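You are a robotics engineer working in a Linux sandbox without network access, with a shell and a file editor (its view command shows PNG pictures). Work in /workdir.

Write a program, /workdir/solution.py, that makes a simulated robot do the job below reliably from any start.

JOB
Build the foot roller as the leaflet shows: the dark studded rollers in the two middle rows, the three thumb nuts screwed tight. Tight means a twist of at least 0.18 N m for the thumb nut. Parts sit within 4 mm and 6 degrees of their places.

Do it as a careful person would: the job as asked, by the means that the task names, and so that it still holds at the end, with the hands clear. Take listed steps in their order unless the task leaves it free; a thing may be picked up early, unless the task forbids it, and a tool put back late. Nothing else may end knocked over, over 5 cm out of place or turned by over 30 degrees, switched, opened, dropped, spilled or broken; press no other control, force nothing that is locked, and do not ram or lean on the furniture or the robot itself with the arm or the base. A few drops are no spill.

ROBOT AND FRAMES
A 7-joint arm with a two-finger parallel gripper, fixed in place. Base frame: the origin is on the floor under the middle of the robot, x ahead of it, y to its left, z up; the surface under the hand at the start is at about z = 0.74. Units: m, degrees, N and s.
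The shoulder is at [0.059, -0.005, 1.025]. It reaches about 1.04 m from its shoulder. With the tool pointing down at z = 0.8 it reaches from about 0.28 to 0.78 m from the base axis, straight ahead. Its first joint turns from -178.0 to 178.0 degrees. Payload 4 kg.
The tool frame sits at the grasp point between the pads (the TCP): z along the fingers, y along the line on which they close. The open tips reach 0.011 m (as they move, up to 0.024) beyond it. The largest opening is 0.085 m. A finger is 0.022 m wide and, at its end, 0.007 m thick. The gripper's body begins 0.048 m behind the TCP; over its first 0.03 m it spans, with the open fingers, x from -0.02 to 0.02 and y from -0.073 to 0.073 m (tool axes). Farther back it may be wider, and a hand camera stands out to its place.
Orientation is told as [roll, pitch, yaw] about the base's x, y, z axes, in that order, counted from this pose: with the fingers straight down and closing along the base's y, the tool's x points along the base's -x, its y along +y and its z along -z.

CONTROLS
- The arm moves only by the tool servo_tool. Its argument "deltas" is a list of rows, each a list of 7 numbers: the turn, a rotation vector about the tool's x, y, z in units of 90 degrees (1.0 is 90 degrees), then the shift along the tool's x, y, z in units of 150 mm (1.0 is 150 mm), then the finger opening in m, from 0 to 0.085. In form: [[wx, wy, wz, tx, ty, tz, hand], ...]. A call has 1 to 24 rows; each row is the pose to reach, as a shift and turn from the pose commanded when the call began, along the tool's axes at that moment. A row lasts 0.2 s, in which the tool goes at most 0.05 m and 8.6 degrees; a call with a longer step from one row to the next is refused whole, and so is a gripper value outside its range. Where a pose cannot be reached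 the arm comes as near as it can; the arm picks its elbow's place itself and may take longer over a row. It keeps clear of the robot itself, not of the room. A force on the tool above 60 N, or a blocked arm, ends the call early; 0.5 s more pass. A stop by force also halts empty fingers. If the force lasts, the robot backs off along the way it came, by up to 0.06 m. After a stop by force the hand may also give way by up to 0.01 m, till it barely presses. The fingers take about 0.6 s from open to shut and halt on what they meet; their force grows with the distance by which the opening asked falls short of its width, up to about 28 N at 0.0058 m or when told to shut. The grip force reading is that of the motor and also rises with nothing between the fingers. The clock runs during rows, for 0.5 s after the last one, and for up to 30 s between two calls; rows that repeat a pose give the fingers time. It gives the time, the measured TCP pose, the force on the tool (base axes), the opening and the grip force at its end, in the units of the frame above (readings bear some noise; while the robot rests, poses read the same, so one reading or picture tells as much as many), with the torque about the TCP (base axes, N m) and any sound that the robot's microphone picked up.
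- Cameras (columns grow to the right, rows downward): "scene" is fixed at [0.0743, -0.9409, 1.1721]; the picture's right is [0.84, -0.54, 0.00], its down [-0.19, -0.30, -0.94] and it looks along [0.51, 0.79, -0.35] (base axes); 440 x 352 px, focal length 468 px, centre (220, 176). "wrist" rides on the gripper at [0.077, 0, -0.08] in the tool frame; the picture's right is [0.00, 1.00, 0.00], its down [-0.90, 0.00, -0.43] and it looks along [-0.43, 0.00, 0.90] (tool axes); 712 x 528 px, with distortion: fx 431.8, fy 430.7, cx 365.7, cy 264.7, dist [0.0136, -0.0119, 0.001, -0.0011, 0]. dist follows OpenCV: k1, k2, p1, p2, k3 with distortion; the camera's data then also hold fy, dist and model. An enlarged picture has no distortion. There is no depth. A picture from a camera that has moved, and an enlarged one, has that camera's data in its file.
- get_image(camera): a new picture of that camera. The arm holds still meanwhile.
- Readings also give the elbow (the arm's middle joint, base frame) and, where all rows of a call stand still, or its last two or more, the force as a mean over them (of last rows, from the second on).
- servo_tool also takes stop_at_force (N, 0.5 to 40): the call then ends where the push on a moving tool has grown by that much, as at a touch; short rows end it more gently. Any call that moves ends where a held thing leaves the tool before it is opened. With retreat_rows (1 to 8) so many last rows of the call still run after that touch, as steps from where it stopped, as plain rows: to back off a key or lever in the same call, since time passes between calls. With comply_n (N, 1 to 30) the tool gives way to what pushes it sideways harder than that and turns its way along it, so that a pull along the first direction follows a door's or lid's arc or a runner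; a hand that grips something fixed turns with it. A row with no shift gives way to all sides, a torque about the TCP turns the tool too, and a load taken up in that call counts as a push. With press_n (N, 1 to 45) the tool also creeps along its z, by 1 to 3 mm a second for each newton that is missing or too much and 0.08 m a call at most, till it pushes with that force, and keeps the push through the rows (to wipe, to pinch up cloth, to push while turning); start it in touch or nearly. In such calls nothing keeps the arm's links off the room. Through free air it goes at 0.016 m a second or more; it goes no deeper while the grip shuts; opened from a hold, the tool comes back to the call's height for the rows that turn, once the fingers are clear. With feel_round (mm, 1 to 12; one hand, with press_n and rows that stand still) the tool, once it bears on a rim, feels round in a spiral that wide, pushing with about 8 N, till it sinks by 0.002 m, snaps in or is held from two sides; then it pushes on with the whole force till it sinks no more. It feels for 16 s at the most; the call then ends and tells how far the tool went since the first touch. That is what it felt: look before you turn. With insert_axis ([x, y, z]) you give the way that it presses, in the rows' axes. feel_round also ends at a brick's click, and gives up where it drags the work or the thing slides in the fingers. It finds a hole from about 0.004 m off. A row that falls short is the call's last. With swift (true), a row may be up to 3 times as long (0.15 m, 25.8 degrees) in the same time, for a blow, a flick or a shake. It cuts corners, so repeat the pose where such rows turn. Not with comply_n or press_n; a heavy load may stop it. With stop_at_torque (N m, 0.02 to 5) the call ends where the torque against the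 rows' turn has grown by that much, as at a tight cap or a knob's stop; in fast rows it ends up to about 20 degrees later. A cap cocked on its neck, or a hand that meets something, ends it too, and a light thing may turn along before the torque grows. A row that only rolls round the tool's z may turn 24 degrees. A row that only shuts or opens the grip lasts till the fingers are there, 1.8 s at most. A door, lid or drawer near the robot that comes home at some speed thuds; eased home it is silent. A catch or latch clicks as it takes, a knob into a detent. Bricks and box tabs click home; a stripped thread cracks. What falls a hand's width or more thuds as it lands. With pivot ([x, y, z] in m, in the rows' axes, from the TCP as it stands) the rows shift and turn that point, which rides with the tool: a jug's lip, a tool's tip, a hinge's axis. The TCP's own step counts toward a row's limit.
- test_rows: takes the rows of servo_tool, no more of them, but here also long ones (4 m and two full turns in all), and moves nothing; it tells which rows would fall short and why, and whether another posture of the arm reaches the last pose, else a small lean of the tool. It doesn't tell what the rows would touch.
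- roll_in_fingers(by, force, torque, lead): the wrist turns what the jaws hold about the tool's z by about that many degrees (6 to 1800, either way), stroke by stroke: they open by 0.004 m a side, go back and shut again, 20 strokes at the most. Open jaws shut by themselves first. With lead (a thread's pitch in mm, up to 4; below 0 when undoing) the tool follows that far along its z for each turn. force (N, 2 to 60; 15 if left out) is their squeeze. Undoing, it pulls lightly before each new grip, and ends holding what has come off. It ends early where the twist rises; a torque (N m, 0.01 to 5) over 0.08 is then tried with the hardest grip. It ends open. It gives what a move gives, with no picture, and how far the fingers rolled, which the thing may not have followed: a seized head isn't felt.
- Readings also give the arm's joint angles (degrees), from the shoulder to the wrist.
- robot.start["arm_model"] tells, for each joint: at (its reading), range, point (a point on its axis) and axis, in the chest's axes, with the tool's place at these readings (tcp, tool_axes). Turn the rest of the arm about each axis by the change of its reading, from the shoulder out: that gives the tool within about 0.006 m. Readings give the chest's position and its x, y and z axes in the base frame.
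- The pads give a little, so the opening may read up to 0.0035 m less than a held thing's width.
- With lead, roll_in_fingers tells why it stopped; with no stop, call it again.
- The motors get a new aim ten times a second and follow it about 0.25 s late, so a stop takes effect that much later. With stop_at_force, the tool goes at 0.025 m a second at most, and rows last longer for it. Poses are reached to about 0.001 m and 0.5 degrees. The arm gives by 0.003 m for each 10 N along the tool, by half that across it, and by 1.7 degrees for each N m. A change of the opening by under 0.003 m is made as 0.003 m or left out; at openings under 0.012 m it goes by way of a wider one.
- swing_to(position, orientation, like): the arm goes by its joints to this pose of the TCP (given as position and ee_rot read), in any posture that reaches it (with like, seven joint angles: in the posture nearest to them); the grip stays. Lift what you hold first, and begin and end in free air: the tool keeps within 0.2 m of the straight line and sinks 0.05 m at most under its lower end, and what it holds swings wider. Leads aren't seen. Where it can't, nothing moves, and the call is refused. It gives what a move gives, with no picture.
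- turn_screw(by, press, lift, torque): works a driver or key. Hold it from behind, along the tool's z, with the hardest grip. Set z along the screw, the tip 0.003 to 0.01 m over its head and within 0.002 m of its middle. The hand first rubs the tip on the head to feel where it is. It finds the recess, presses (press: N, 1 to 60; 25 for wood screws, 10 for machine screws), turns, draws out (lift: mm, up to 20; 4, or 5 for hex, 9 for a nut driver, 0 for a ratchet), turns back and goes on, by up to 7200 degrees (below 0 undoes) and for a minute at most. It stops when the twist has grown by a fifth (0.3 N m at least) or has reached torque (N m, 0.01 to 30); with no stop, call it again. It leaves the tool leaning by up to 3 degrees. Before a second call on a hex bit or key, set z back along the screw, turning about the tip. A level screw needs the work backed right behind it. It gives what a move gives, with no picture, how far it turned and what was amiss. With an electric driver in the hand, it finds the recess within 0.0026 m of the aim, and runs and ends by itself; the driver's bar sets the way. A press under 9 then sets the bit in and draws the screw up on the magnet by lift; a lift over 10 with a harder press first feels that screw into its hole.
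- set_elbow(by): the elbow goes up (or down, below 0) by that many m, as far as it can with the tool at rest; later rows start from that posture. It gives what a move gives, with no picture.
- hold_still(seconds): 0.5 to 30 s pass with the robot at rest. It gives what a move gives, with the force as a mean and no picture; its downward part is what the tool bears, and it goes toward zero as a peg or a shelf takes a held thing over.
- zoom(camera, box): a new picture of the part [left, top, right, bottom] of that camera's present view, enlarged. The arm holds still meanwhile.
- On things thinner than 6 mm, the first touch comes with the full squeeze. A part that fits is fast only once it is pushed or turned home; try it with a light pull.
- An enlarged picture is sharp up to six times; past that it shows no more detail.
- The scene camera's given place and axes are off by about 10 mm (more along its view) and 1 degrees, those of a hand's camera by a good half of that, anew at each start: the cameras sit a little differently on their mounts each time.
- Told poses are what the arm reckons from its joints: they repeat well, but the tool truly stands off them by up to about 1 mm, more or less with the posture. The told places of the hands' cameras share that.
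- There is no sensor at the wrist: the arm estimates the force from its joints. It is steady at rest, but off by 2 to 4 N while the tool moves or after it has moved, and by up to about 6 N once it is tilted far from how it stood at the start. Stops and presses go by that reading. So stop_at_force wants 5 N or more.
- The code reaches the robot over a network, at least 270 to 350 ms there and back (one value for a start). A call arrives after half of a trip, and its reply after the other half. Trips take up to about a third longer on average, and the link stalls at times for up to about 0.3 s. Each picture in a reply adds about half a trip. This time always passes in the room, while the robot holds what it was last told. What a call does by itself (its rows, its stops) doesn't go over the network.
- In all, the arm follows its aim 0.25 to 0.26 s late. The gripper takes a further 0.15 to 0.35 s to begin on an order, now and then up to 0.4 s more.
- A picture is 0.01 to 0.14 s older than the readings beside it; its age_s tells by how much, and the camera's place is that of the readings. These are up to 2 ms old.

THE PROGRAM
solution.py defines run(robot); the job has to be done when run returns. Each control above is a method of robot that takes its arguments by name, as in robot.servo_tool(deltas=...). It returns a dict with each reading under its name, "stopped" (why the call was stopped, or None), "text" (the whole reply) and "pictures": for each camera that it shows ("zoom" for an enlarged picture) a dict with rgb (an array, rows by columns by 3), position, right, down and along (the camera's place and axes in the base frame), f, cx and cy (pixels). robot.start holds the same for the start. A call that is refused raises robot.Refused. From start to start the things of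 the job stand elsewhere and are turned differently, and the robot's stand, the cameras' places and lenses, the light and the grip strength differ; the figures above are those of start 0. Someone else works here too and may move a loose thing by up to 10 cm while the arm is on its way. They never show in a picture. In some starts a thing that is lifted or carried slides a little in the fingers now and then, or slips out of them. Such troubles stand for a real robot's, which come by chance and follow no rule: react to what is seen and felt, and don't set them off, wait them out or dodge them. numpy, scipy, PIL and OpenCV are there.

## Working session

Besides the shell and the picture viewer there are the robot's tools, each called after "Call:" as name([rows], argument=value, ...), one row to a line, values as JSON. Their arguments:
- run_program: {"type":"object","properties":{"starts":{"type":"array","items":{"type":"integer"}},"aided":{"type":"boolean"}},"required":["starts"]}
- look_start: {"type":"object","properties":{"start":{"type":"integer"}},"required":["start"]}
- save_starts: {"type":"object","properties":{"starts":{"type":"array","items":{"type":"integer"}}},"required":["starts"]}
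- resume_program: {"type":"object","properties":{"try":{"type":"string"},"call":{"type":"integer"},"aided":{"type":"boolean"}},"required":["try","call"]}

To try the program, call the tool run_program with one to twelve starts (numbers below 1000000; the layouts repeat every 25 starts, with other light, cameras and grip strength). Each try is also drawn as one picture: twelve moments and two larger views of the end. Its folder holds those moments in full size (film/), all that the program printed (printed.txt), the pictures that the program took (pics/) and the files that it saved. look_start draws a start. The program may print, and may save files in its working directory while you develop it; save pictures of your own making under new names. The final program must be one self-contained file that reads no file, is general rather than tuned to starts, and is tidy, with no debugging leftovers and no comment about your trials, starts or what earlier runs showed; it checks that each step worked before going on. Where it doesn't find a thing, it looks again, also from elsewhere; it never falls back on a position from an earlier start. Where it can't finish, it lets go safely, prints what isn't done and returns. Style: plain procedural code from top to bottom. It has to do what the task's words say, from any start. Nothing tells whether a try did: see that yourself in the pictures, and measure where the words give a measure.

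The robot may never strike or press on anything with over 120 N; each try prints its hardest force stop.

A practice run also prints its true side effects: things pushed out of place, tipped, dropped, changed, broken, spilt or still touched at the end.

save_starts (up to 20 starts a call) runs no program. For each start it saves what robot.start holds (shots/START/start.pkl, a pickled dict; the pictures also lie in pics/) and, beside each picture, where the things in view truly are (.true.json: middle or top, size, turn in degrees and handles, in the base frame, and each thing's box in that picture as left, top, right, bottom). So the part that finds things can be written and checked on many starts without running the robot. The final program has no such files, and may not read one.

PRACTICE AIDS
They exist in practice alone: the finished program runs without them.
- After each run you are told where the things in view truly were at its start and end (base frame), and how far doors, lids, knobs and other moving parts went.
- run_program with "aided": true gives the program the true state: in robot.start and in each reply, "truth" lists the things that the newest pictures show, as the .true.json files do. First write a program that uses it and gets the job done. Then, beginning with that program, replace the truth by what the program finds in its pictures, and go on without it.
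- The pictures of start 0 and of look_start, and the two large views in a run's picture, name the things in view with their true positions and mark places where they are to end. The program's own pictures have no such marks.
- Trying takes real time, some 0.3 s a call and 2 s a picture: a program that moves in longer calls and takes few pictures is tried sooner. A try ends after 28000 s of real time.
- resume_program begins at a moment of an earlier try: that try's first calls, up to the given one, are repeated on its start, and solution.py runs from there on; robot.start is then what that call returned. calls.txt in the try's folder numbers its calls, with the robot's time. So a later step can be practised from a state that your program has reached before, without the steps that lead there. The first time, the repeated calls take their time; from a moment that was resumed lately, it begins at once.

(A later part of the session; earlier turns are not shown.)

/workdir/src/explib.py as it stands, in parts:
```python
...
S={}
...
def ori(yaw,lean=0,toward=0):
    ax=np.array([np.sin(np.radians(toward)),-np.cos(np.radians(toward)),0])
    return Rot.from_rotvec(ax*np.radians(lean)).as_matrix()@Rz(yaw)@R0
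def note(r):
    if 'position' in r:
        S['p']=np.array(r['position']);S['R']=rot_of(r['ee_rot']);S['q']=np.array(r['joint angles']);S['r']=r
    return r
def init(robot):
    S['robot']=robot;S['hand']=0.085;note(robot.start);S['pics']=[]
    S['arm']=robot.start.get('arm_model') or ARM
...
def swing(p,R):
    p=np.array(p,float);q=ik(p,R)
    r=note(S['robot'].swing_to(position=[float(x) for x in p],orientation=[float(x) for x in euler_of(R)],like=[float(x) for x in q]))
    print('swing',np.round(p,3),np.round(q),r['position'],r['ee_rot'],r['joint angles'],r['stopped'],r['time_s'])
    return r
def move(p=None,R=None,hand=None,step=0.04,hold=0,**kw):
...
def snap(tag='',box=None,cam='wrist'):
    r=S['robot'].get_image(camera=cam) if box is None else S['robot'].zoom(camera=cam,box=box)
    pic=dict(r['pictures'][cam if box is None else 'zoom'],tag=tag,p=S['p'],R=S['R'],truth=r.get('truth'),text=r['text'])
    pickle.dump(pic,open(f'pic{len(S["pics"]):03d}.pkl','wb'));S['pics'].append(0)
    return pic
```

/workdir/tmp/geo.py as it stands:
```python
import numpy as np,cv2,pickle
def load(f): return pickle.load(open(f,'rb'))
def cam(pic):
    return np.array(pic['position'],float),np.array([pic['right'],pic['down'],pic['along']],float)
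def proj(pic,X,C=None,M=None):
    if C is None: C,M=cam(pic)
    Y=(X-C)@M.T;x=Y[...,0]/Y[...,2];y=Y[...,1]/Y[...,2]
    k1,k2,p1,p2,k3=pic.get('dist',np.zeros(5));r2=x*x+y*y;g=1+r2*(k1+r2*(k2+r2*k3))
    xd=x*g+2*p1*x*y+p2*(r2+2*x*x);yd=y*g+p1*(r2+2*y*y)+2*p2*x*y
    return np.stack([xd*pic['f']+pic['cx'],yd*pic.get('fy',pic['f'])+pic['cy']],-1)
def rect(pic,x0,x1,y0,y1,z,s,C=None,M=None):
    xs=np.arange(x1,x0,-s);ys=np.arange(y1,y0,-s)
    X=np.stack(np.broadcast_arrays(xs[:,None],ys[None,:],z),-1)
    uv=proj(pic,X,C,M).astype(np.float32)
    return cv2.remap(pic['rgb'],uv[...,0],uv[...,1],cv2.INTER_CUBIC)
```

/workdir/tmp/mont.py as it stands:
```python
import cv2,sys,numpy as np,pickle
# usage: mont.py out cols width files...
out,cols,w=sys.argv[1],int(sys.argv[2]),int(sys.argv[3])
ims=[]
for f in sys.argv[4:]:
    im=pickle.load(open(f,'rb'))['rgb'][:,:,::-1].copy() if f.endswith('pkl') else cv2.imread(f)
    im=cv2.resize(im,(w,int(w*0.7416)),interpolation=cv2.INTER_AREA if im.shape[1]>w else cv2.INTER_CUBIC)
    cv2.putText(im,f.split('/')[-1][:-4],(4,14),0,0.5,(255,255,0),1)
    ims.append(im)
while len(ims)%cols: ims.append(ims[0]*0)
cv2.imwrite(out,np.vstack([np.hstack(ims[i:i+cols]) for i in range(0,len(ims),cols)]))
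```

```bash
cd /workdir; grep -n "seat" -B1 runs/006_start8/printed.txt | cut -c1-260 | head -40; tail -12 runs/006_start8/printed.txt | cut -c1-220; ls runs/006_start8/*.pkl | wc -l; python3 tmp/mont.py tmp/a.png 4 480 runs/006_start8/pic0{00,01,02,03,16,17,18,19,32,33,34,35,47,48,49,50}.pkl
```

```text
8-move [ 0.666  -0.1592  0.7855] [0.6671, -0.1598, 0.7886] [-0.2, 0.1, -90.2] [-14.9, 57.4, -0.1, 61.8, 0.0, 61.0, 104.6] [1.1, 0.2, 1.5] 0.0312 41.1 stopped in row 6: the force on the tool changed by as much as was asked; the commanded pose now lies on the ro
9:  seat [ 1.1 -0.6 -0.9]
--
18-move [ 0.666  -0.0408  0.7855] [0.6667, -0.0409, 0.7883] [0.3, -0.1, -90.1] [-4.2, 54.6, -0.5, 68.4, 0.5, 56.7, 93.5] [-0.2, -0.2, 4.7] 0.0312 40.9 None 45.3
19:  seat [ 0.7 -0.1 -1.2]
--
28-move [ 0.614  -0.1592  0.7855] [0.615, -0.1594, 0.7884] [-0.1, -0.1, -89.7] [-17.2, 51.2, -2.1, 76.2, 2.2, 52.7, 104.8] [0.0, -0.3, 2.4] 0.0312 41.0 stopped in row 6: the force on the tool changed by as much as was asked; the commanded pose now lies on the 
29:  seat [ 1.  -0.2 -1.1]
--
38-move [ 0.614  -0.0408  0.7855] [0.6152, -0.0402, 0.7883] [0.0, -0.1, -90.0] [-5.7, 49.0, -2.7, 81.5, 2.9, 49.6, 92.1] [-0.8, -0.1, 1.9] 0.0316 40.6 stopped in row 6: the force on the tool changed by as much as was asked; the commanded pose now lies on the r
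39:  seat [ 1.2  0.6 -1.2]
--
48-move [ 0.7149 -0.1592  0.7852] [0.7156, -0.1597, 0.7881] [11.9, -0.1, -90.0] [-17.7, 56.2, -5.4, 66.6, 2.2, 45.9, 103.7] [-0.4, -0.4, 5.0] 0.0312 40.7 None 101.4
49:  seat [ 0.7 -0.5 -1.1]
--
58-move [ 0.7149 -0.0408  0.7852] [0.7153, -0.0412, 0.7882] [12.3, 0.0, -90.1] [-6.4, 53.5, -4.6, 72.7, 4.2, 41.6, 91.1] [0.9, -0.5, 2.1] 0.0312 40.9 stopped in row 6: the force on the tool changed by as much as was asked; the commanded pose now lies on the ro
59:  seat [ 0.4 -0.4 -1. ]
--
68-move [ 0.562  -0.1592  0.7855] [0.5629, -0.1591, 0.7883] [0.2, 0.0, -90.1] [-20.1, 46.0, -4.0, 88.5, 4.0, 45.4, 104.4] [1.2, 0.2, 1.5] 0.0312 40.3 stopped in row 6: the force on the tool changed by as much as was asked; the commanded pose now lies on the ro
69:  seat [ 0.9  0.1 -1.2]
--
78-move [ 0.562  -0.0408  0.7855] [0.5628, -0.0407, 0.7883] [-0.2, -0.1, -90.2] [-7.2, 44.1, -4.1, 93.1, 4.3, 43.2, 91.0] [0.1, -0.9, 2.0] 0.0316 40.5 stopped in row 6: the force on the tool changed by as much as was asked; the commanded pose now lies on the r
79:  seat [ 0.8  0.1 -1.2]
--
88-move [0.6345 0.0185 0.8   ] [0.6341, 0.0188, 0.8058] [0.1, 20.1, 179.8] [11.2, 41.0, 13.6, 101.6, -24.3, 19.6, 19.0] [0.6, -1.2, 1.3] 0.018 41.0 stopped in row 9: the force on the tool changed by as much as was asked; the commanded pose now lies on the row'
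89:  seat [-0.4  0.3  1.8]
--
98-move [ 0.6345 -0.1     0.8   ] [0.6346, -0.0999, 0.8057] [0.2, 20.1, -179.7] [-7.0, 41.6, 8.1, 99.3, -26.3, 21.6, 35.4] [-0.8, -0.9, 2.1] 0.018 40.4 stopped in row 8: the force on the tool changed by as much as was asked; the commanded pose now lies on the 
99:  seat [0.1 0.1 1.7]
--
108-move [ 0.6345 -0.2185  0.8   ] [0.6344, -0.2188, 0.8059] [-0.2, 20.3, 179.8] [-22.2, 45.0, 5.2, 91.1, -27.0, 28.1, 47.3] [-0.1, -0.7, 2.0] 0.018 40.4 stopped in row 8: the force on the tool changed by as much as was asked; the commanded pose now lies on th
109:  seat [-0.1 -0.3  1.9]
move [ 0.6345 -0.2185  0.8   ] [0.6344, -0.2188, 0.8059] [-0.2, 20.3, 179.8] [-22.2, 45.0, 5.2, 91.1, -27.0, 28.1, 47.3] [-0.1, -0.7, 2.0] 0.018 40.4 stopped in row 8: the force on the tool changed by as much as was aske
  seat [-0.1 -0.3  1.9]
move [ 0.6344 -0.2188  0.8059] [0.6346, -0.2189, 0.8059] [-0.2, 20.3, 179.9] [-22.1, 45.0, 5.2, 91.1, -27.0, 28.1, 47.3] [0.3, -1.0, 1.2] 0.0304 0.0 None 217.9
move [ 0.6345 -0.2185  0.884 ] [0.6344, -0.2173, 0.8847] [0.4, 19.9, -179.6] [-19.1, 38.0, 9.4, 87.3, -22.8, 38.9, 41.9] [0.4, -0.7, 0.5] 0.0304 0.1 None 219.2
move [ 0.386  -0.241   0.8665] [0.3853, -0.2414, 0.8652] [-0.2, 0.3, 179.9] [-24.3, 26.8, 17.5, 110.3, -11.6, 44.6, 48.2] [1.6, -0.4, 0.8] 0.0444 0.1 None 222.2
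move [ 0.386  -0.241   0.7965] [0.3857, -0.2406, 0.7964] [0.0, -0.2, -180.0] [-26.2, 34.7, 14.5, 113.7, -14.7, 33.4, 50.6] [0.3, 0.4, -0.1] 0.0444 0.2 None 224.0
move [ 0.386  -0.241   0.7665] [0.3864, -0.2408, 0.7659] [0.0, -0.2, 180.0] [-27.7, 38.6, 12.6, 114.5, -16.2, 28.7, 51.8] [1.1, -1.0, 0.6] 0.0444 0.1 None 225.9
move [ 0.3864 -0.2408  0.7659] [0.3867, -0.2409, 0.7663] [0.0, -0.1, 180.0] [-27.7, 38.6, 12.5, 114.5, -16.2, 28.7, 51.8] [1.1, -1.1, 0.6] 0.0 33.0 None 227.8
move [ 0.386  -0.241   0.8665] [0.3858, -0.241, 0.8668] [0.1, -0.1, 180.0] [-24.2, 26.7, 17.0, 110.0, -10.6, 44.9, 47.0] [0.3, 0.7, -0.5] 0.0 32.5 None 229.4
move [ 0.64   -0.1     0.8755] [0.6401, -0.0997, 0.8761] [-0.2, 0.0, -180.0] [-1.5, 46.4, 17.0, 69.1, -13.6, 66.3, 19.0] [0.4, -0.6, 0.7] 0.0 33.3 None 232.6
move [ 0.64   -0.1     0.8475] [0.6394, -0.1002, 0.8482] [0.1, 0.3, -179.9] [-1.5, 48.0, 16.6, 71.6, -13.9, 62.0, 19.4] [0.9, -0.1, 0.4] 0.0 32.6 None 233.8
[{'name': 'foot roller frame', 'centre': [0.64, -0.1, 0.774], 'size': [0.261, 0.224, 0.069], 'yaw': -90.0, 'tilt': 0, 'foot_top_z': [0.74, 0.809]}, {'name': 'ribbed roller', 'centre': [0.717, -0.158, 0.773], 'size': [0.1
51
```

View /workdir/tmp/a.png

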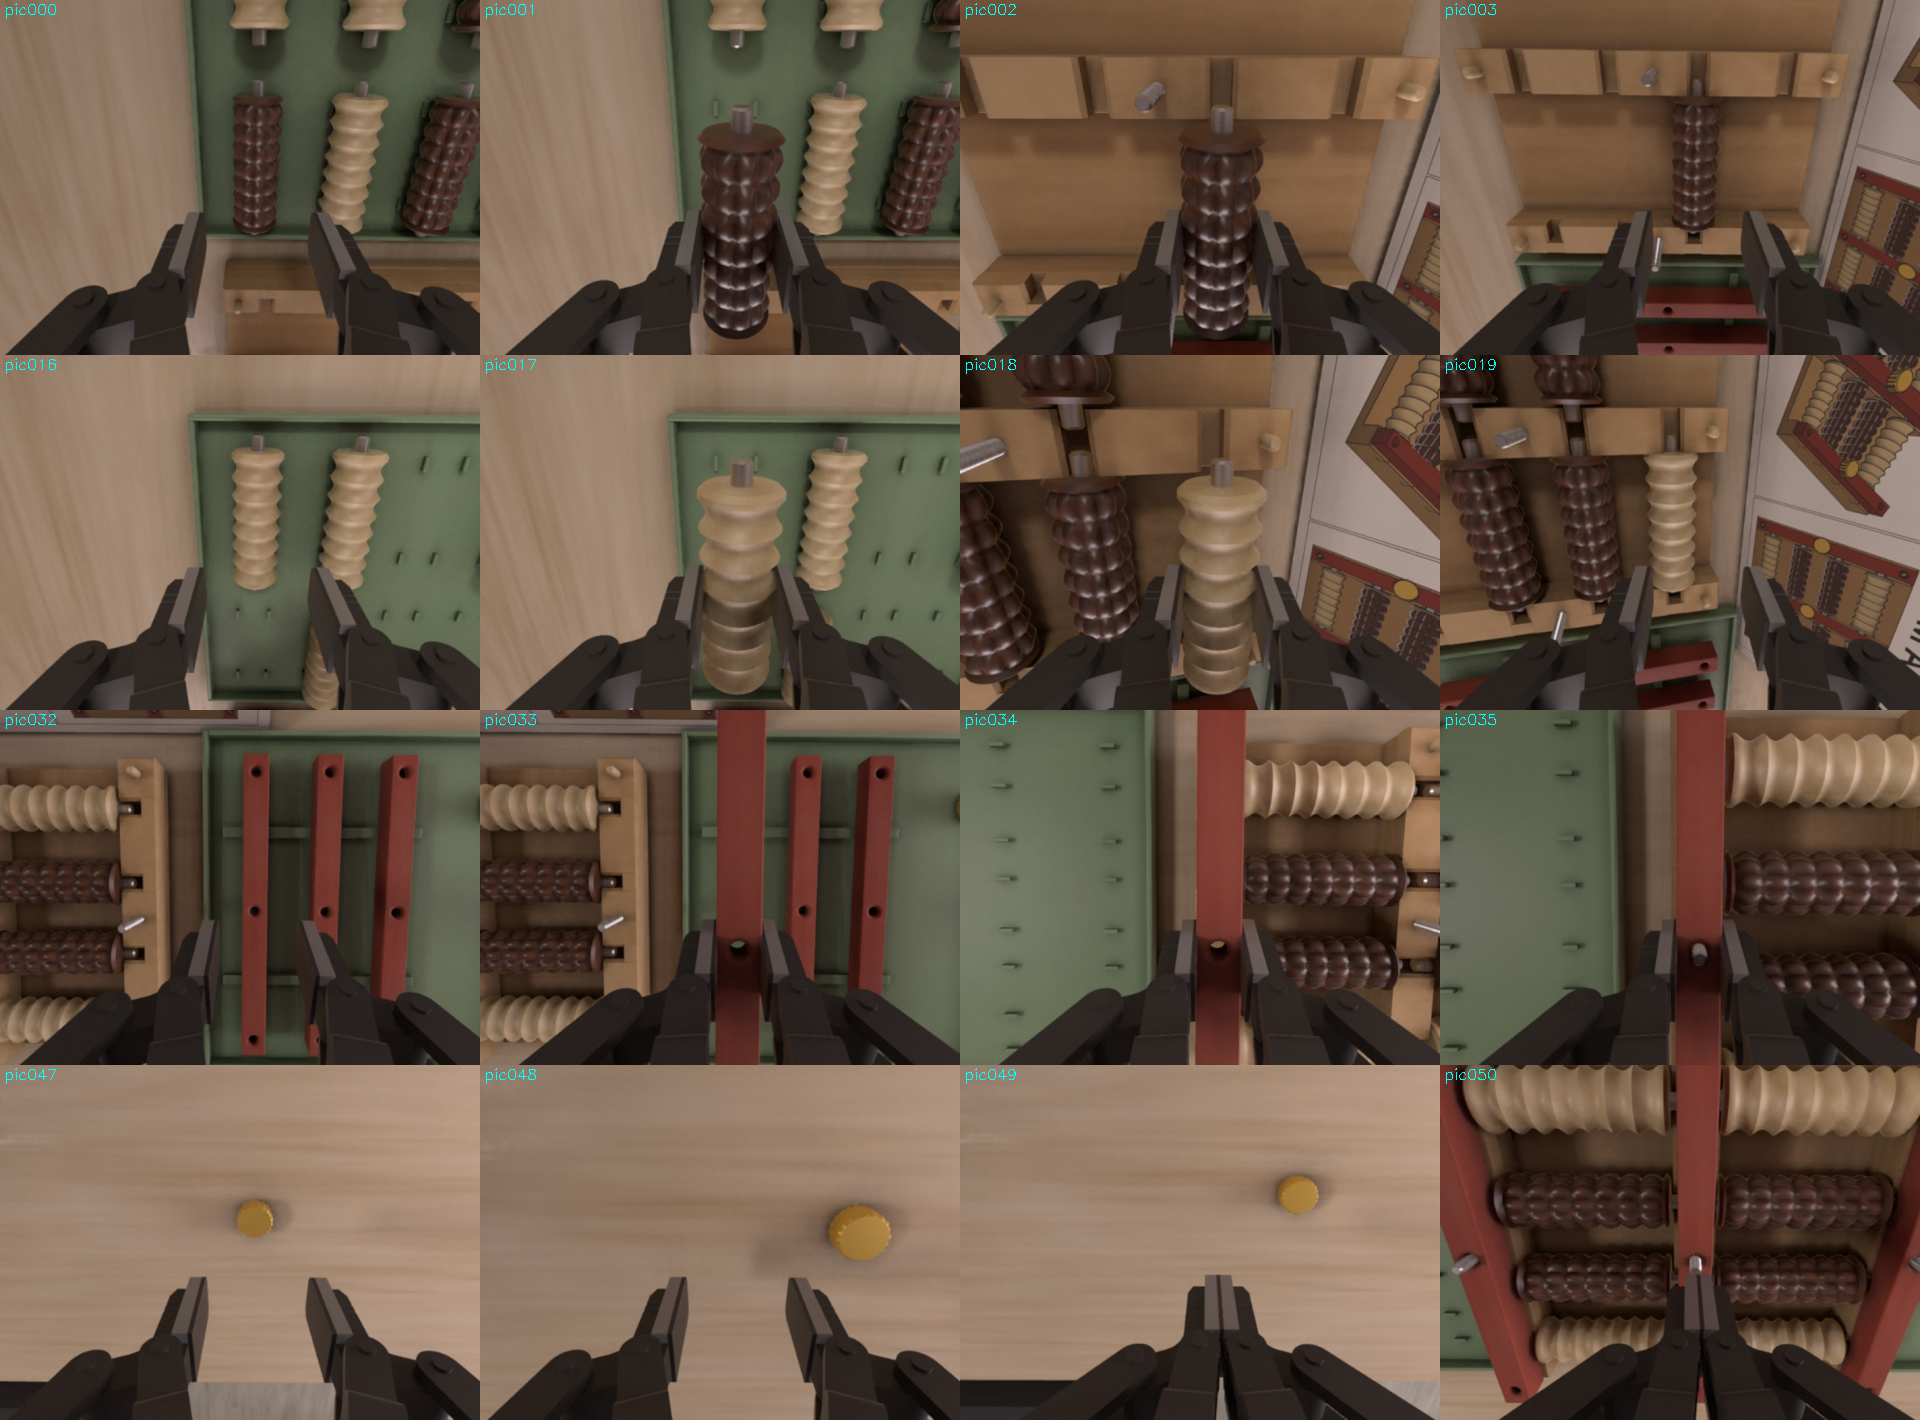

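```bash
cd /workdir; tail -22 runs/006_start8/calls.txt | tr '\n' ';'; sed -n 8p runs/006_start8/printed.txt; cat > src/e3.py <<'E'
def things(robot):
    r=robot.get_image(camera='scene');return r['truth']
def nuts(robot):
    print('   nuts',[(t['centre'],t['yaw'],t['tilt']) for t in things(robot) if 'nut' in t['name'] or 'frame' in t['name']])
def run(robot):
    init(robot)
    Z=np.array([0,0,1.]);c=np.array([0.64,-0.1,0])
    T=things(robot)
    t=[t for t in T if 'nut' in t['name']][0]
    p=np.array(t['centre']);p[2]=0.7485
    R=ori(180);g=p-R[:,2]*0.018
    move(S['p']+Z*0.04,R,hand=0.044)
    move(g+Z*0.1,R,hand=0.044,hold=1)
    move(g+Z*0.03,R,hold=1);snap('nut above')
    move(g,R,step=0.025,hold=1);snap('nut around')
    move(hand=0);snap('nut gripped')
    move(g+Z*0.1,R);snap('nut held')
    g=c+Z*(0.809+0.0085+0.018)
    move(g+Z*0.04,R);move(g+Z*0.008,R,hold=1);snap('nut over')
    r=move(g-Z*0.012,R,step=0.005,stop_at_force=5);print(r['text']);snap('nut on')
    nuts(robot)
    for k in range(4):
        r=note(robot.roll_in_fingers(by=360,force=15,torque=0.3,lead=1.0));print(r['text'].replace('\n',' | '));nuts(robot);snap('turned')
E
cat src/explib.py src/e3.py > solution.py
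```

```text
138 209.2 s servo_tool;139 209.5 s get_image;140 211.7 s servo_tool;141 213.1 s servo_tool;142 213.4 s get_image;143 216.2 s servo_tool;144 216.5 s get_image;145 217.9 s servo_tool;146 219.2 s servo_tool;147 219.6 s get_image;148 222.2 s servo_tool;149 222.5 s get_image;150 224.0 s servo_tool;151 224.3 s get_image;152 225.9 s servo_tool;153 227.8 s servo_tool;154 229.4 s servo_tool;155 229.7 s get_image;156 232.6 s servo_tool;157 233.8 s servo_tool;158 234.1 s get_image;159 234.6 s get_image;move [ 0.666  -0.1592  0.7855] [0.6671, -0.1598, 0.7886] [-0.2, 0.1, -90.2] [-14.9, 57.4, -0.1, 61.8, 0.0, 61.0, 104.6] [1.1, 0.2, 1.5] 0.0312 41.1 stopped in row 6: the force on the tool changed by as much as was asked; the commanded pose now lies on the row's line, as far along as the tool got 26.6
```

Call:
resume_program(try="006_start8", call=151, aided=true)

```text
start 8: the program ran to its end; ended at 366 s after 29 calls; force stops 0; side effects: none; picture: runs/007_start8/film.png
truly, at the start (base frame, m): foot roller frame middle [0.64, -0.1, 0.774], turned -90.0 degrees; ribbed roller middle [0.552, 0.254, 0.762], turned -90.0 degrees; ribbed roller middle [0.614, 0.126, 0.762], turned -90.0 degrees; studded roller middle [0.552, 0.126, 0.762], turned -90.0 degrees; studded roller middle [0.676, 0.254, 0.762], turned -90.0 degrees; studded roller middle [0.676, 0.126, 0.762], turned -90.0 degrees; studded roller middle [0.738, 0.126, 0.762], turned -90.0 degrees; ribbed roller middle [0.614, 0.254, 0.762], turned -90.0 degrees; ribbed roller middle [0.738, 0.254, 0.762], turned -90.0 degrees; cover rail middle [0.645, -0.3, 0.762], turned -90.0 degrees; cover rail middle [0.645, -0.352, 0.762], turned -90.0 degrees; cover rail middle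 [0.645, -0.404, 0.762], turned -90.0 degrees; thumb nut middle [0.386, -0.241, 0.748], turned 74.0 degrees; thumb nut middle [0.726, -0.489, 0.754], turned -26.0 degrees; thumb nut middle [0.76, -0.574, 0.748], turned -67.0 degrees; roller tray middle [0.645, 0.19, 0.748], turned -90.0 degrees
truly, at the end (base frame, m): foot roller frame middle [0.64, -0.1, 0.774], turned -90.0 degrees; ribbed roller middle [0.717, -0.158, 0.773], turned -90.0 degrees; ribbed roller middle [0.717, -0.041, 0.773], turned -90.0 degrees; studded roller middle [0.665, -0.159, 0.773], turned -90.0 degrees; studded roller middle [0.665, -0.04, 0.773], turned -90.0 degrees; studded roller middle [0.613, -0.158, 0.773], turned -90.0 degrees; studded roller middle [0.614, -0.04, 0.773], turned -90.0 degrees; ribbed roller middle [0.561, -0.158, 0.773], turned -90.0 degrees; ribbed roller middle [0.562, -0.04, 0.773], turned -90.0 degrees; cover rail middle [0.64, 0.018, 0.789], turned -90.0 degrees; cover rail middle [0.64, -0.1, 0.789], turned -90.0 degrees; cover rail middle [0.64, -0.218, 0.789], turned -90.0 degrees; thumb nut middle [0.64, -0.1, 0.809], turned 71.0 degrees; thumb nut middle [0.726, -0.489, 0.754], turned -26.0 degrees; thumb nut middle [0.76, -0.574, 0.748], turned -67.0 degrees; foot roller leaflet middle [0.877, -0.1, 0.873], turned -90.0 degrees
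 ([0.64, -0.1, 0.813], 68.0, 0), ([0.726, -0.489, 0.754], -26.0, 0), ([0.76, -0.574, 0.748], -67.0, 0)]
time_s: 265.5 | position: [0.6414, -0.1003, 0.8308] | ee_rot: [0.0, -0.3, -0.2] | force: [-0.6, -0.9, 1.2] | mean force: [-0.52, -0.88, 1.1] | torque: [0.19, -0.14, 0.18] | gripper_width: 0.0388 | gripper_force: 0.0 | joint angles: [12.1, 55.0, 46.0, 72.9, -39.7, 67.6, -144.3] | elbow: [0.4009, 0.0649, 1.2619] | chest position: [-0.0002, 0.0, 1.0247] | chest axes: [[1.0, 0.0, 0.0], [0.0, 1.0, 0.0], [0.0, 0.0, 1.0]] | fingers rolled: 360.0 | strokes: 3
   nuts [([0.64, -0.1, 0.774], -90.0, 0), ([0.64, -0.1, 0.812], 68.0, 0), ([0.726, -0.489, 0.754], -26.0, 0), ([0.76, -0.574, 0.748], -67.0, 0)]
time_s: 298.7 | position: [0.641, -0.1001, 0.8297] | ee_rot: [-0.1, -0.2, -0.5] | force: [-0.3, 0.5, 0.8] | mean force: [-0.22, 0.37, 0.84] | torque: [-0.08, 0.01, 0.1] | gripper_width: 0.0388 | gripper_force: 0.0 | joint angles: [10.5, 54.1, 42.2, 72.8, -36.5, 66.2, -146.5] | elbow: [0.3988, 0.0561, 1.2679] | chest position: [-0.0002, 0.0, 1.0247] | chest axes: [[1.0, 0.0, 0.0], [0.0, 1.0, 0.0], [0.0, 0.0, 1.0]] | fingers rolled: 360.0 | strokes: 3
   nuts [([0.64, -0.1, 0.774], -90.0, 0), ([0.64, -0.1, 0.811], 69.0, 0), ([0.726, -0.489, 0.754], -26.0, 0), ([0.76, -0.574, 0.748], -67.0, 0)]
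time_s: 331.6 | position: [0.6409, -0.0999, 0.8287] | ee_rot: [-0.1, -0.1, -0.7] | force: [0.1, 0.0, 1.0] | mean force: [0.09, -0.09, 1.03] | torque: [0.05, -0.04, 0.14] | gripper_width: 0.0384 | gripper_force: 0.0 | joint angles: [10.4, 54.2, 41.9, 72.7, -36.2, 66.2, -147.0] | elbow: [0.3991, 0.055, 1.2679] | chest position: [-0.0002, 0.0, 1.0247] | chest axes: [[1.0, 0.0, 0.0], [0.0, 1.0, 0.0], [0.0, 0.0, 1.0]] | fingers rolled: 360.0 | strokes: 3
   nuts [([0.64, -0.1, 0.774], -90.0, 0), ([0.64, -0.1, 0.81], 69.0, 0), ([0.726, -0.489, 0.754], -26.0, 0), ([0.76, -0.574, 0.748], -67.0, 0)]
time_s: 364.6 | position: [0.6414, -0.1002, 0.8278] | ee_rot: [0.0, 0.0, -0.6] | force: [-0.2, -0.4, 0.4] | mean force: [-0.17, -0.43, 0.4] | torque: [0.06, 0.12, 0.09] | gripper_width: 0.0384 | gripper_force: 0.1 | joint angles: [10.2, 54.2, 41.6, 72.5, -36.1, 66.2, -147.0] | elbow: [0.3999, 0.054, 1.2671] | chest position: [-0.0002, 0.0, 1.0247] | chest axes: [[1.0, 0.0, 0.0], [0.0, 1.0, 0.0], [0.0, 0.0, 1.0]] | fingers rolled: 360.0 | strokes: 3
   nuts [([0.64, -0.1, 0.774], -90.0, 0), ([0.64, -0.1, 0.809], 71.0, 0), ([0.726, -0.489, 0.754], -26.0, 0), ([0.76, -0.574, 0.748], -67.0, 0)]
```

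```bash
cd /workdir; cut -c1-230 runs/007_start8/printed.txt | head -28; python3 tmp/mont.py tmp/a.png 4 480 runs/007_start8/pic00{0,1,2,3,4,5,6,9}.pkl
```

```text
move [ 0.3859 -0.2406  0.8366] [0.3867, -0.2399, 0.8368] [0.1, -0.1, 180.0] [-24.7, 29.9, 16.3, 111.9, -12.4, 39.8, 48.5] [1.4, 1.0, -0.6] 0.0444 0.0 None 226.2
move [ 0.404  -0.301   0.8665] [0.4033, -0.302, 0.866] [-0.2, 0.2, 180.0] [-30.5, 32.0, 16.5, 100.1, -11.8, 49.5, 52.3] [0.6, 0.5, -0.3] 0.0444 0.1 None 227.6
move [ 0.404  -0.301   0.7965] [0.4036, -0.301, 0.7965] [0.1, -0.3, 180.0] [-31.5, 39.1, 14.5, 103.5, -13.9, 39.4, 53.6] [0.9, 0.3, 0.8] 0.0444 0.0 None 229.0
move [ 0.404  -0.301   0.7665] [0.4046, -0.3013, 0.7664] [-0.2, 0.1, 180.0] [-33.0, 42.4, 12.7, 104.2, -15.2, 35.1, 55.0] [0.9, 0.1, -0.2] 0.0444 0.0 None 230.9
move [ 0.4046 -0.3013  0.7664] [0.4048, -0.3014, 0.7668] [-0.1, 0.1, -180.0] [-33.0, 42.3, 12.7, 104.2, -15.2, 35.1, 55.0] [1.1, -0.2, -0.1] 0.0256 41.2 None 233.3
move [ 0.404  -0.301   0.8665] [0.4034, -0.3, 0.8668] [-0.1, 0.1, -180.0] [-29.7, 31.9, 17.4, 100.3, -12.2, 49.7, 52.5] [0.8, 0.8, -1.2] 0.0256 40.9 None 235.4
move [ 0.64   -0.1     0.8755] [0.64, -0.1003, 0.8732] [0.1, -0.1, 180.0] [-2.0, 46.6, 15.9, 69.1, -12.5, 65.9, 18.2] [1.8, 0.1, 0.0] 0.0256 41.0 None 238.3
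move [ 0.64   -0.1     0.8435] [0.6401, -0.0995, 0.8443] [0.0, 0.0, 180.0] [-1.5, 48.6, 16.6, 71.2, -14.0, 62.2, 19.3] [1.0, 0.9, -0.8] 0.0256 40.3 None 239.6
move [ 0.64   -0.1     0.8235] [0.6406, -0.0998, 0.832] [-0.1, 0.0, 180.0] [-1.7, 49.5, 16.3, 71.7, -14.2, 60.7, 19.5] [0.2, 1.1, 1.2] 0.0256 40.7 stopped in row 5: the force on the tool changed by as much as was asked; the comman
time_s: 242.0
position: [0.6406, -0.0998, 0.832]
ee_rot: [-0.1, 0.0, 180.0]
force: [0.2, 1.1, 1.2]
torque: [-0.04, 0.14, 0.44]
gripper_width: 0.0256
gripper_force: 40.7
joint angles: [-1.7, 49.5, 16.3, 71.7, -14.2, 60.7, 19.5]
elbow: [0.381, -0.015, 1.2969]
joints allow a turn about the tool's z of: [220.0, -200.0]
chest position: [-0.0002, 0.0, 1.0247]
chest axes: [[1.0, 0.0, 0.0], [0.0, 1.0, 0.0], [0.0, 0.0, 1.0]]
stopped in row 5: the force on the tool changed by as much as was asked; the commanded pose now lies on the row's line, as far along as the tool got
   nuts [([0.64, -0.1, 0.774], -90.0, 0), ([0.64, -0.1, 0.813], 68.0, 0), ([0.726, -0.489, 0.754], -26.0, 0), ([0.76, -0.574, 0.748], -67.0, 0)]
time_s: 265.5 | position: [0.6414, -0.1003, 0.8308] | ee_rot: [0.0, -0.3, -0.2] | force: [-0.6, -0.9, 1.2] | mean force: [-0.52, -0.88, 1.1] | torque: [0.19, -0.14, 0.18] | gripper_width: 0.0388 | gripper_force: 0.0 | joint angles
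   nuts [([0.64, -0.1, 0.774], -90.0, 0), ([0.64, -0.1, 0.812], 68.0, 0), ([0.726, -0.489, 0.754], -26.0, 0), ([0.76, -0.574, 0.748], -67.0, 0)]
time_s: 298.7 | position: [0.641, -0.1001, 0.8297] | ee_rot: [-0.1, -0.2, -0.5] | force: [-0.3, 0.5, 0.8] | mean force: [-0.22, 0.37, 0.84] | torque: [-0.08, 0.01, 0.1] | gripper_width: 0.0388 | gripper_force: 0.0 | joint angles: 
   nuts [([0.64, -0.1, 0.774], -90.0, 0), ([0.64, -0.1, 0.811], 69.0, 0), ([0.726, -0.489, 0.754], -26.0, 0), ([0.76, -0.574, 0.748], -67.0, 0)]
time_s: 331.6 | position: [0.6409, -0.0999, 0.8287] | ee_rot: [-0.1, -0.1, -0.7] | force: [0.1, 0.0, 1.0] | mean force: [0.09, -0.09, 1.03] | torque: [0.05, -0.04, 0.14] | gripper_width: 0.0384 | gripper_force: 0.0 | joint angles:
```

View /workdir/tmp/a.png

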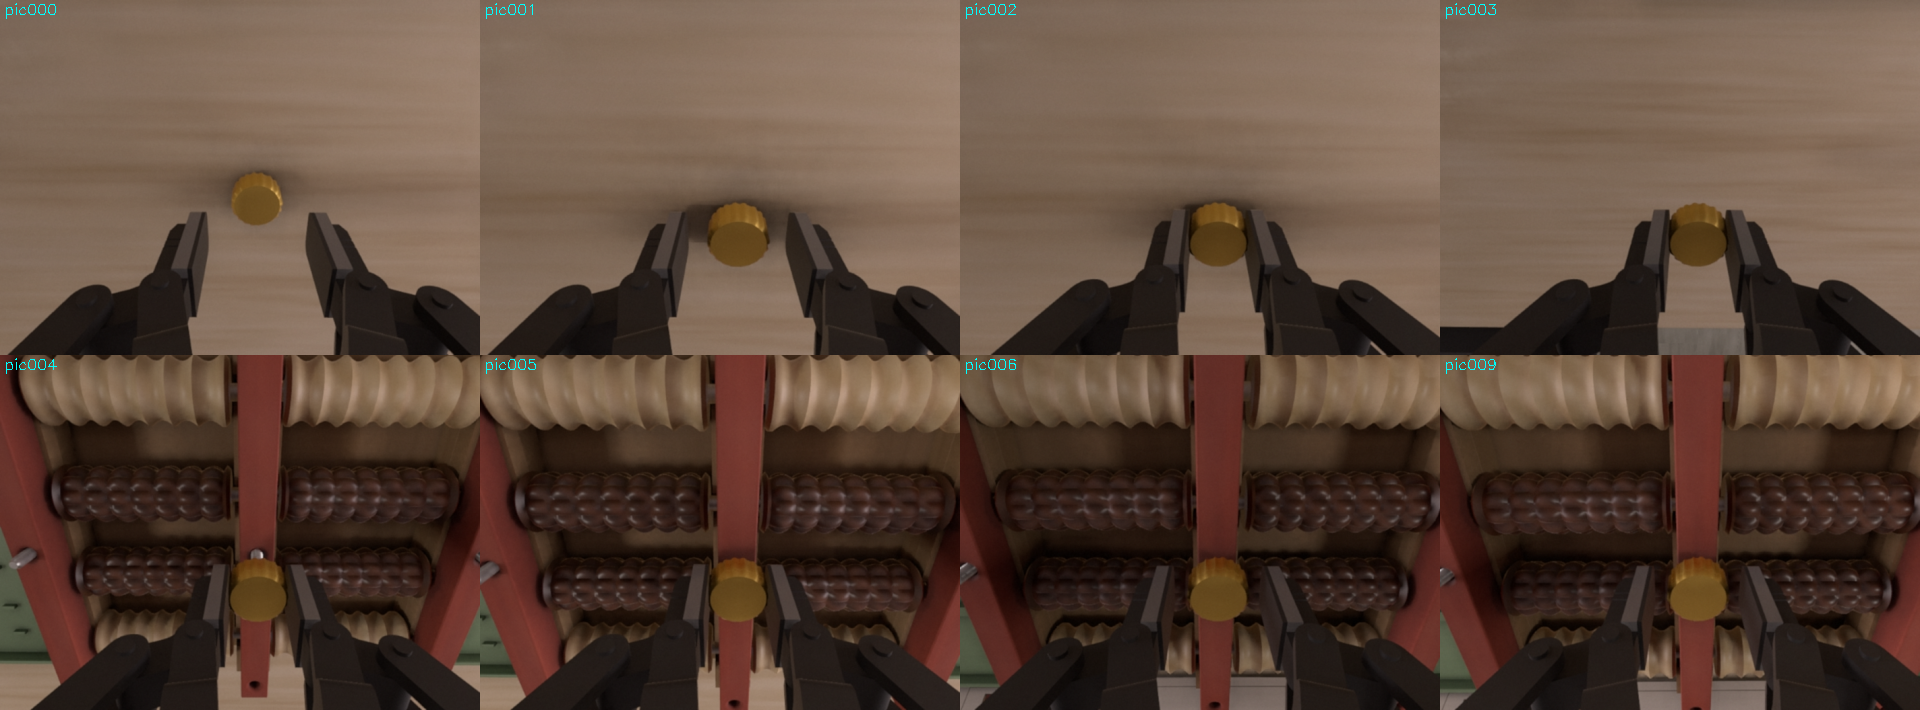

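```bash
cd /workdir; tail -4 runs/007_start8/calls.txt | tr '\n' ';'; cat > src/e4.py <<'E'
def things(robot):
    r=robot.get_image(camera='scene');return r['truth']
def nuts(robot):
    print('   nuts',[(t['centre'],t['yaw'],t['tilt']) for t in things(robot) if 'nut' in t['name'] or 'frame' in t['name']][:2])
def short(r): print(' | '.join(l for l in r['text'].split('\n') if not l.startswith(('chest','elbow','joint'))))
def run(robot):
    init(robot);note(robot.hold_still(seconds=0.5))
    Z=np.array([0,0,1.]);c=np.array([0.64,-0.1,0])
    for k in range(3):
        r=note(robot.roll_in_fingers(by=1080,force=15,torque=0.3,lead=1.0));short(r);nuts(robot)
    S['hand']=0.038
    r=move(hand=0);short(r)
    R=S['R'];p=S['p']
    for k in range(5):
        r=note(robot.servo_tool(deltas=[[0,0,0.5/90,0,0,0,0]]*3));short(r)
    nuts(robot)
    move(hand=0.04);move(S['p']+Z*0.1)
    sc=robot.get_image(camera='scene')['pictures']['scene']
    az=np.degrees(np.arctan2(sc['along'][1],sc['along'][0]))
    p=np.array([0.45,0.1,sc['position'][2]-0.1])
    def zoomat():
        Y=np.array([sc['right'],sc['down'],sc['along']])@(S['p']+Z*0.1-sc['position']);u,v=Y[:2]/Y[2]*sc['f']+[sc['cx'],sc['cy']]
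        h=0.16/Y[2]*sc['f'];v=max(v,h)
        snap('outline',box=[int(u-h*1.25),int(v-h),int(u+h*1.25),int(v+h)],cam='scene')
    p[2]=0.9
    az=np.degrees(np.arctan2(*(p-sc['position'])[1::-1]))
    swing(p,ori(az+180));zoomat()
    move(hand=0.026);zoomat()
    move(p,ori(az+270));zoomat()
    swing([0.75,-0.45,0.95],ori(180+50,75,50));snap('back')
E
cat src/explib.py src/e4.py > solution.py
```

```text
177 332.4 s get_image;178 364.6 s roll_in_fingers;179 364.9 s get_image;180 365.4 s get_image;
```

Call:
resume_program(try="007_start8", call=178, aided=true)

```text
start 8: the program crashed; ended at 482 s after 23 calls; force stops 0; side effects: none; picture: runs/008_start8/film.png
truly, at the start (base frame, m): foot roller frame middle [0.64, -0.1, 0.774], turned -90.0 degrees; ribbed roller middle [0.552, 0.254, 0.762], turned -90.0 degrees; ribbed roller middle [0.614, 0.126, 0.762], turned -90.0 degrees; studded roller middle [0.552, 0.126, 0.762], turned -90.0 degrees; studded roller middle [0.676, 0.254, 0.762], turned -90.0 degrees; studded roller middle [0.676, 0.126, 0.762], turned -90.0 degrees; studded roller middle [0.738, 0.126, 0.762], turned -90.0 degrees; ribbed roller middle [0.614, 0.254, 0.762], turned -90.0 degrees; ribbed roller middle [0.738, 0.254, 0.762], turned -90.0 degrees; cover rail middle [0.645, -0.3, 0.762], turned -90.0 degrees; cover rail middle [0.645, -0.352, 0.762], turned -90.0 degrees; cover rail middle [0.645, -0.404, 0.762], turned -90.0 degrees; thumb nut middle [0.386, -0.241, 0.748], turned 74.0 degrees; thumb nut middle [0.726, -0.489, 0.754], turned -26.0 degrees; thumb nut middle [0.76, -0.574, 0.748], turned -67.0 degrees; roller tray middle [0.645, 0.19, 0.748], turned -90.0 degrees
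truly, at the end (base frame, m): foot roller frame middle [0.64, -0.1, 0.774], turned -90.0 degrees; ribbed roller middle [0.717, -0.158, 0.773], turned -90.0 degrees; ribbed roller middle [0.717, -0.041, 0.773], turned -90.0 degrees; studded roller middle [0.665, -0.159, 0.773], turned -90.0 degrees; studded roller middle [0.665, -0.04, 0.773], turned -90.0 degrees; studded roller middle [0.613, -0.159, 0.773], turned -90.0 degrees; studded roller middle [0.614, -0.04, 0.773], turned -90.0 degrees; ribbed roller middle [0.561, -0.159, 0.773], turned -90.0 degrees; ribbed roller middle [0.562, -0.04, 0.773], turned -90.0 degrees; cover rail middle [0.64, 0.018, 0.789], turned -90.0 degrees; cover rail middle [0.64, -0.1, 0.789], turned -90.0 degrees; cover rail middle [0.64, -0.218, 0.789], turned -90.0 degrees; thumb nut middle [0.64, -0.1, 0.807], turned 40.0 degrees; thumb nut middle [0.726, -0.489, 0.754], turned -26.0 degrees; thumb nut middle [0.76, -0.574, 0.748], turned -67.0 degrees; roller tray middle [0.645, 0.19, 0.748], turned -90.0 degrees
, 0.1, 0.35] | gripper_width: 0.0252 | gripper_force: 40.3
time_s: 464.5 | position: [0.641, -0.1005, 0.827] | ee_rot: [-0.4, 0.3, 146.0] | force: [-0.1, 0.1, 0.9] | mean force: [0.33, -0.03, 0.93] | torque: [0.19, -0.01, 0.32] | gripper_width: 0.0252 | gripper_force: 41.0
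time_s: 465.9 | position: [0.641, -0.1005, 0.827] | ee_rot: [-0.4, 0.3, 145.2] | force: [0.8, 0.0, 1.0] | mean force: [0.59, 0.13, 1.15] | torque: [0.16, 0.17, 0.26] | gripper_width: 0.0252 | gripper_force: 41.1
time_s: 467.3 | position: [0.641, -0.1005, 0.827] | ee_rot: [-0.4, 0.3, 144.9] | force: [0.4, 0.4, 1.1] | mean force: [0.67, 0.19, 1.19] | torque: [0.1, 0.03, 0.36] | gripper_width: 0.0252 | gripper_force: 40.7
time_s: 468.7 | position: [0.641, -0.1005, 0.827] | ee_rot: [-0.4, 0.3, 144.2] | force: [0.9, 0.1, 0.8] | mean force: [0.49, 0.13, 0.85] | torque: [0.0, -0.02, 0.37] | gripper_width: 0.0252 | gripper_force: 40.7
   nuts [([0.64, -0.1, 0.774], -90.0, 0), ([0.64, -0.1, 0.807], 40.0, 0)]
move [ 0.641  -0.1005  0.827 ] [0.641, -0.1006, 0.827] [-0.4, 0.3, 144.1] [-6.7, 49.2, 6.5, 72.2, -6.0, 58.5, -21.8] [0.5, 0.3, 0.7] 0.0404 0.0 None 470.4
move [ 0.641  -0.1006  0.927 ] [0.6407, -0.1003, 0.9269] [-0.4, 0.3, 144.1] [-6.6, 43.0, 7.1, 64.9, -5.3, 72.0, -22.5] [0.8, 0.7, 0.7] 0.0404 0.1 None 472.0
swing [0.45 0.1  0.9 ] [ 14.  23.   0. 108.   0.  50. -62.] [0.4501, 0.1, 0.9007] [0.1, 0.2, 132.2] [14.7, 22.7, 0.4, 107.5, 0.1, 49.8, -62.2] None 475.4
move [0.4501 0.1    0.9007] [0.4498, 0.1, 0.8995] [0.2, 0.1, 132.2] [14.6, 22.9, 0.4, 107.5, 0.1, 49.8, -62.2] [1.0, -0.3, 1.5] 0.0264 0.1 None 477.3
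move [0.45 0.1  0.9 ] [0.4501, 0.1003, 0.9006] [-0.1, 0.5, -138.1] [-1.8, 24.4, -21.5, 107.2, 11.0, 50.1, 17.0] [-0.3, -0.8, 1.5] 0.0264 0.1 None 481.1
Traceback (most recent call last):
  File "solution.py", line 93, in run
    swing([0.75,-0.45,0.95],ori(180+50,75,50));snap('back')
    ~~~~~^^^^^^^^^^^^^^^^^^^^^^^^^^^^^^^^^^^^^
  File "solution.py", line 43, in swing
    r=note(S['robot'].swing_to(position=[float(x) for x in p],orientation=[float(x) for x in euler_of(R)],like=[float(x) for x in q]))
                                                                                                                                  ^
TypeError: 'NoneType' object is not iterable
```

```bash
cd /workdir; cut -c1-480 runs/008_start8/printed.txt | head -24; python3 tmp/mont.py tmp/a.png 2 800 runs/008_start8/pic00*.pkl
```

```text
time_s: 425.4 | position: [0.6407, -0.1008, 0.8257] | ee_rot: [0.7, -0.4, -21.4] | force: [1.3, 0.3, 0.7] | mean force: [1.29, 0.15, 0.67] | torque: [0.08, 0.26, 0.05] | gripper_width: 0.0384 | gripper_force: 0.1 | fingers rolled: 740.0 | strokes: 5
   nuts [([0.64, -0.1, 0.774], -90.0, 0), ([0.64, -0.1, 0.807], 53.0, 0)]
time_s: 447.4 | position: [0.6409, -0.1005, 0.8268] | ee_rot: [-0.7, 0.3, 147.1] | force: [0.3, -0.6, 0.3] | mean force: [0.33, -0.58, 0.24] | torque: [-0.02, 0.02, 0.05] | gripper_width: 0.0384 | gripper_force: 0.0 | fingers rolled: 2.0 | strokes: 2 | stopped: the twist at the wrist rose to the torque asked for
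   nuts [([0.64, -0.1, 0.774], -90.0, 0), ([0.64, -0.1, 0.807], 42.0, 0)]
time_s: 459.8 | position: [0.641, -0.1005, 0.8269] | ee_rot: [-0.4, 0.3, 146.5] | force: [0.6, 0.3, 0.6] | mean force: [0.56, 0.33, 0.58] | torque: [0.07, 0.09, 0.14] | gripper_width: 0.0384 | gripper_force: 0.1 | fingers rolled: 1.0 | strokes: 2 | stopped: the twist at the wrist rose to the torque asked for
   nuts [([0.64, -0.1, 0.774], -90.0, 0), ([0.64, -0.1, 0.807], 41.0, 0)]
move [ 0.641  -0.1005  0.8269] [0.641, -0.1005, 0.827] [-0.4, 0.3, 146.5] [-7.0, 49.2, 5.9, 72.2, -5.5, 58.4, -19.7] [0.9, 0.0, 0.7] 0.0252 41.1 None 461.6
time_s: 461.6 | position: [0.641, -0.1005, 0.827] | ee_rot: [-0.4, 0.3, 146.5] | force: [0.9, 0.0, 0.7] | mean force: [0.45, 0.21, 0.85] | torque: [0.02, 0.21, 0.16] | gripper_width: 0.0252 | gripper_force: 41.1
time_s: 463.1 | position: [0.641, -0.1005, 0.827] | ee_rot: [-0.4, 0.3, 146.3] | force: [-0.3, 0.3, 1.7] | mean force: [0.35, -0.06, 0.98] | torque: [-0.01, 0.1, 0.35] | gripper_width: 0.0252 | gripper_force: 40.3
time_s: 464.5 | position: [0.641, -0.1005, 0.827] | ee_rot: [-0.4, 0.3, 146.0] | force: [-0.1, 0.1, 0.9] | mean force: [0.33, -0.03, 0.93] | torque: [0.19, -0.01, 0.32] | gripper_width: 0.0252 | gripper_force: 41.0
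time_s: 465.9 | position: [0.641, -0.1005, 0.827] | ee_rot: [-0.4, 0.3, 145.2] | force: [0.8, 0.0, 1.0] | mean force: [0.59, 0.13, 1.15] | torque: [0.16, 0.17, 0.26] | gripper_width: 0.0252 | gripper_force: 41.1
time_s: 467.3 | position: [0.641, -0.1005, 0.827] | ee_rot: [-0.4, 0.3, 144.9] | force: [0.4, 0.4, 1.1] | mean force: [0.67, 0.19, 1.19] | torque: [0.1, 0.03, 0.36] | gripper_width: 0.0252 | gripper_force: 40.7
time_s: 468.7 | position: [0.641, -0.1005, 0.827] | ee_rot: [-0.4, 0.3, 144.2] | force: [0.9, 0.1, 0.8] | mean force: [0.49, 0.13, 0.85] | torque: [0.0, -0.02, 0.37] | gripper_width: 0.0252 | gripper_force: 40.7
   nuts [([0.64, -0.1, 0.774], -90.0, 0), ([0.64, -0.1, 0.807], 40.0, 0)]
move [ 0.641  -0.1005  0.827 ] [0.641, -0.1006, 0.827] [-0.4, 0.3, 144.1] [-6.7, 49.2, 6.5, 72.2, -6.0, 58.5, -21.8] [0.5, 0.3, 0.7] 0.0404 0.0 None 470.4
move [ 0.641  -0.1006  0.927 ] [0.6407, -0.1003, 0.9269] [-0.4, 0.3, 144.1] [-6.6, 43.0, 7.1, 64.9, -5.3, 72.0, -22.5] [0.8, 0.7, 0.7] 0.0404 0.1 None 472.0
swing [0.45 0.1  0.9 ] [ 14.  23.   0. 108.   0.  50. -62.] [0.4501, 0.1, 0.9007] [0.1, 0.2, 132.2] [14.7, 22.7, 0.4, 107.5, 0.1, 49.8, -62.2] None 475.4
move [0.4501 0.1    0.9007] [0.4498, 0.1, 0.8995] [0.2, 0.1, 132.2] [14.6, 22.9, 0.4, 107.5, 0.1, 49.8, -62.2] [1.0, -0.3, 1.5] 0.0264 0.1 None 477.3
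move [0.45 0.1  0.9 ] [0.4501, 0.1003, 0.9006] [-0.1, 0.5, -138.1] [-1.8, 24.4, -21.5, 107.2, 11.0, 50.1, 17.0] [-0.3, -0.8, 1.5] 0.0264 0.1 None 481.1
Traceback (most recent call last):
```

```bash
cd /workdir; cat > tmp/outl.py <<'E'
import sys;sys.path.insert(0,'tmp')
from geo import *
out=[]
for i in range(3):
    p=load(f'runs/008_start8/pic{i:03d}.pkl')
    ax=p['R'][:,1] if i<2 else p['R'][:,0]
    a=np.arange(-0.14,0.14,0.0005);b=np.arange(-0.26,0.05,0.0005)
    G=p['p']+a[None,:,None]*ax+b[:,None,None]*p['R'][:,2]
    uv=proj(p,G).astype(np.float32);im=cv2.remap(p['rgb'],uv[...,0],uv[...,1],2)
    im=(255*(im/255.)**0.55).astype(np.uint8)
    for k in range(0,im.shape[1],40): im[::4,k]=(0,255,0)
    for k in range(0,im.shape[0],40): im[k,::4]=(0,255,0)
    im[520,::2]=(255,0,0);im[::2,280]=(255,0,0)
    out.append(im)
cv2.imwrite('tmp/a.png',np.hstack(out)[:,:,::-1])
E
python3 tmp/outl.py
```

```text
(no output)
```

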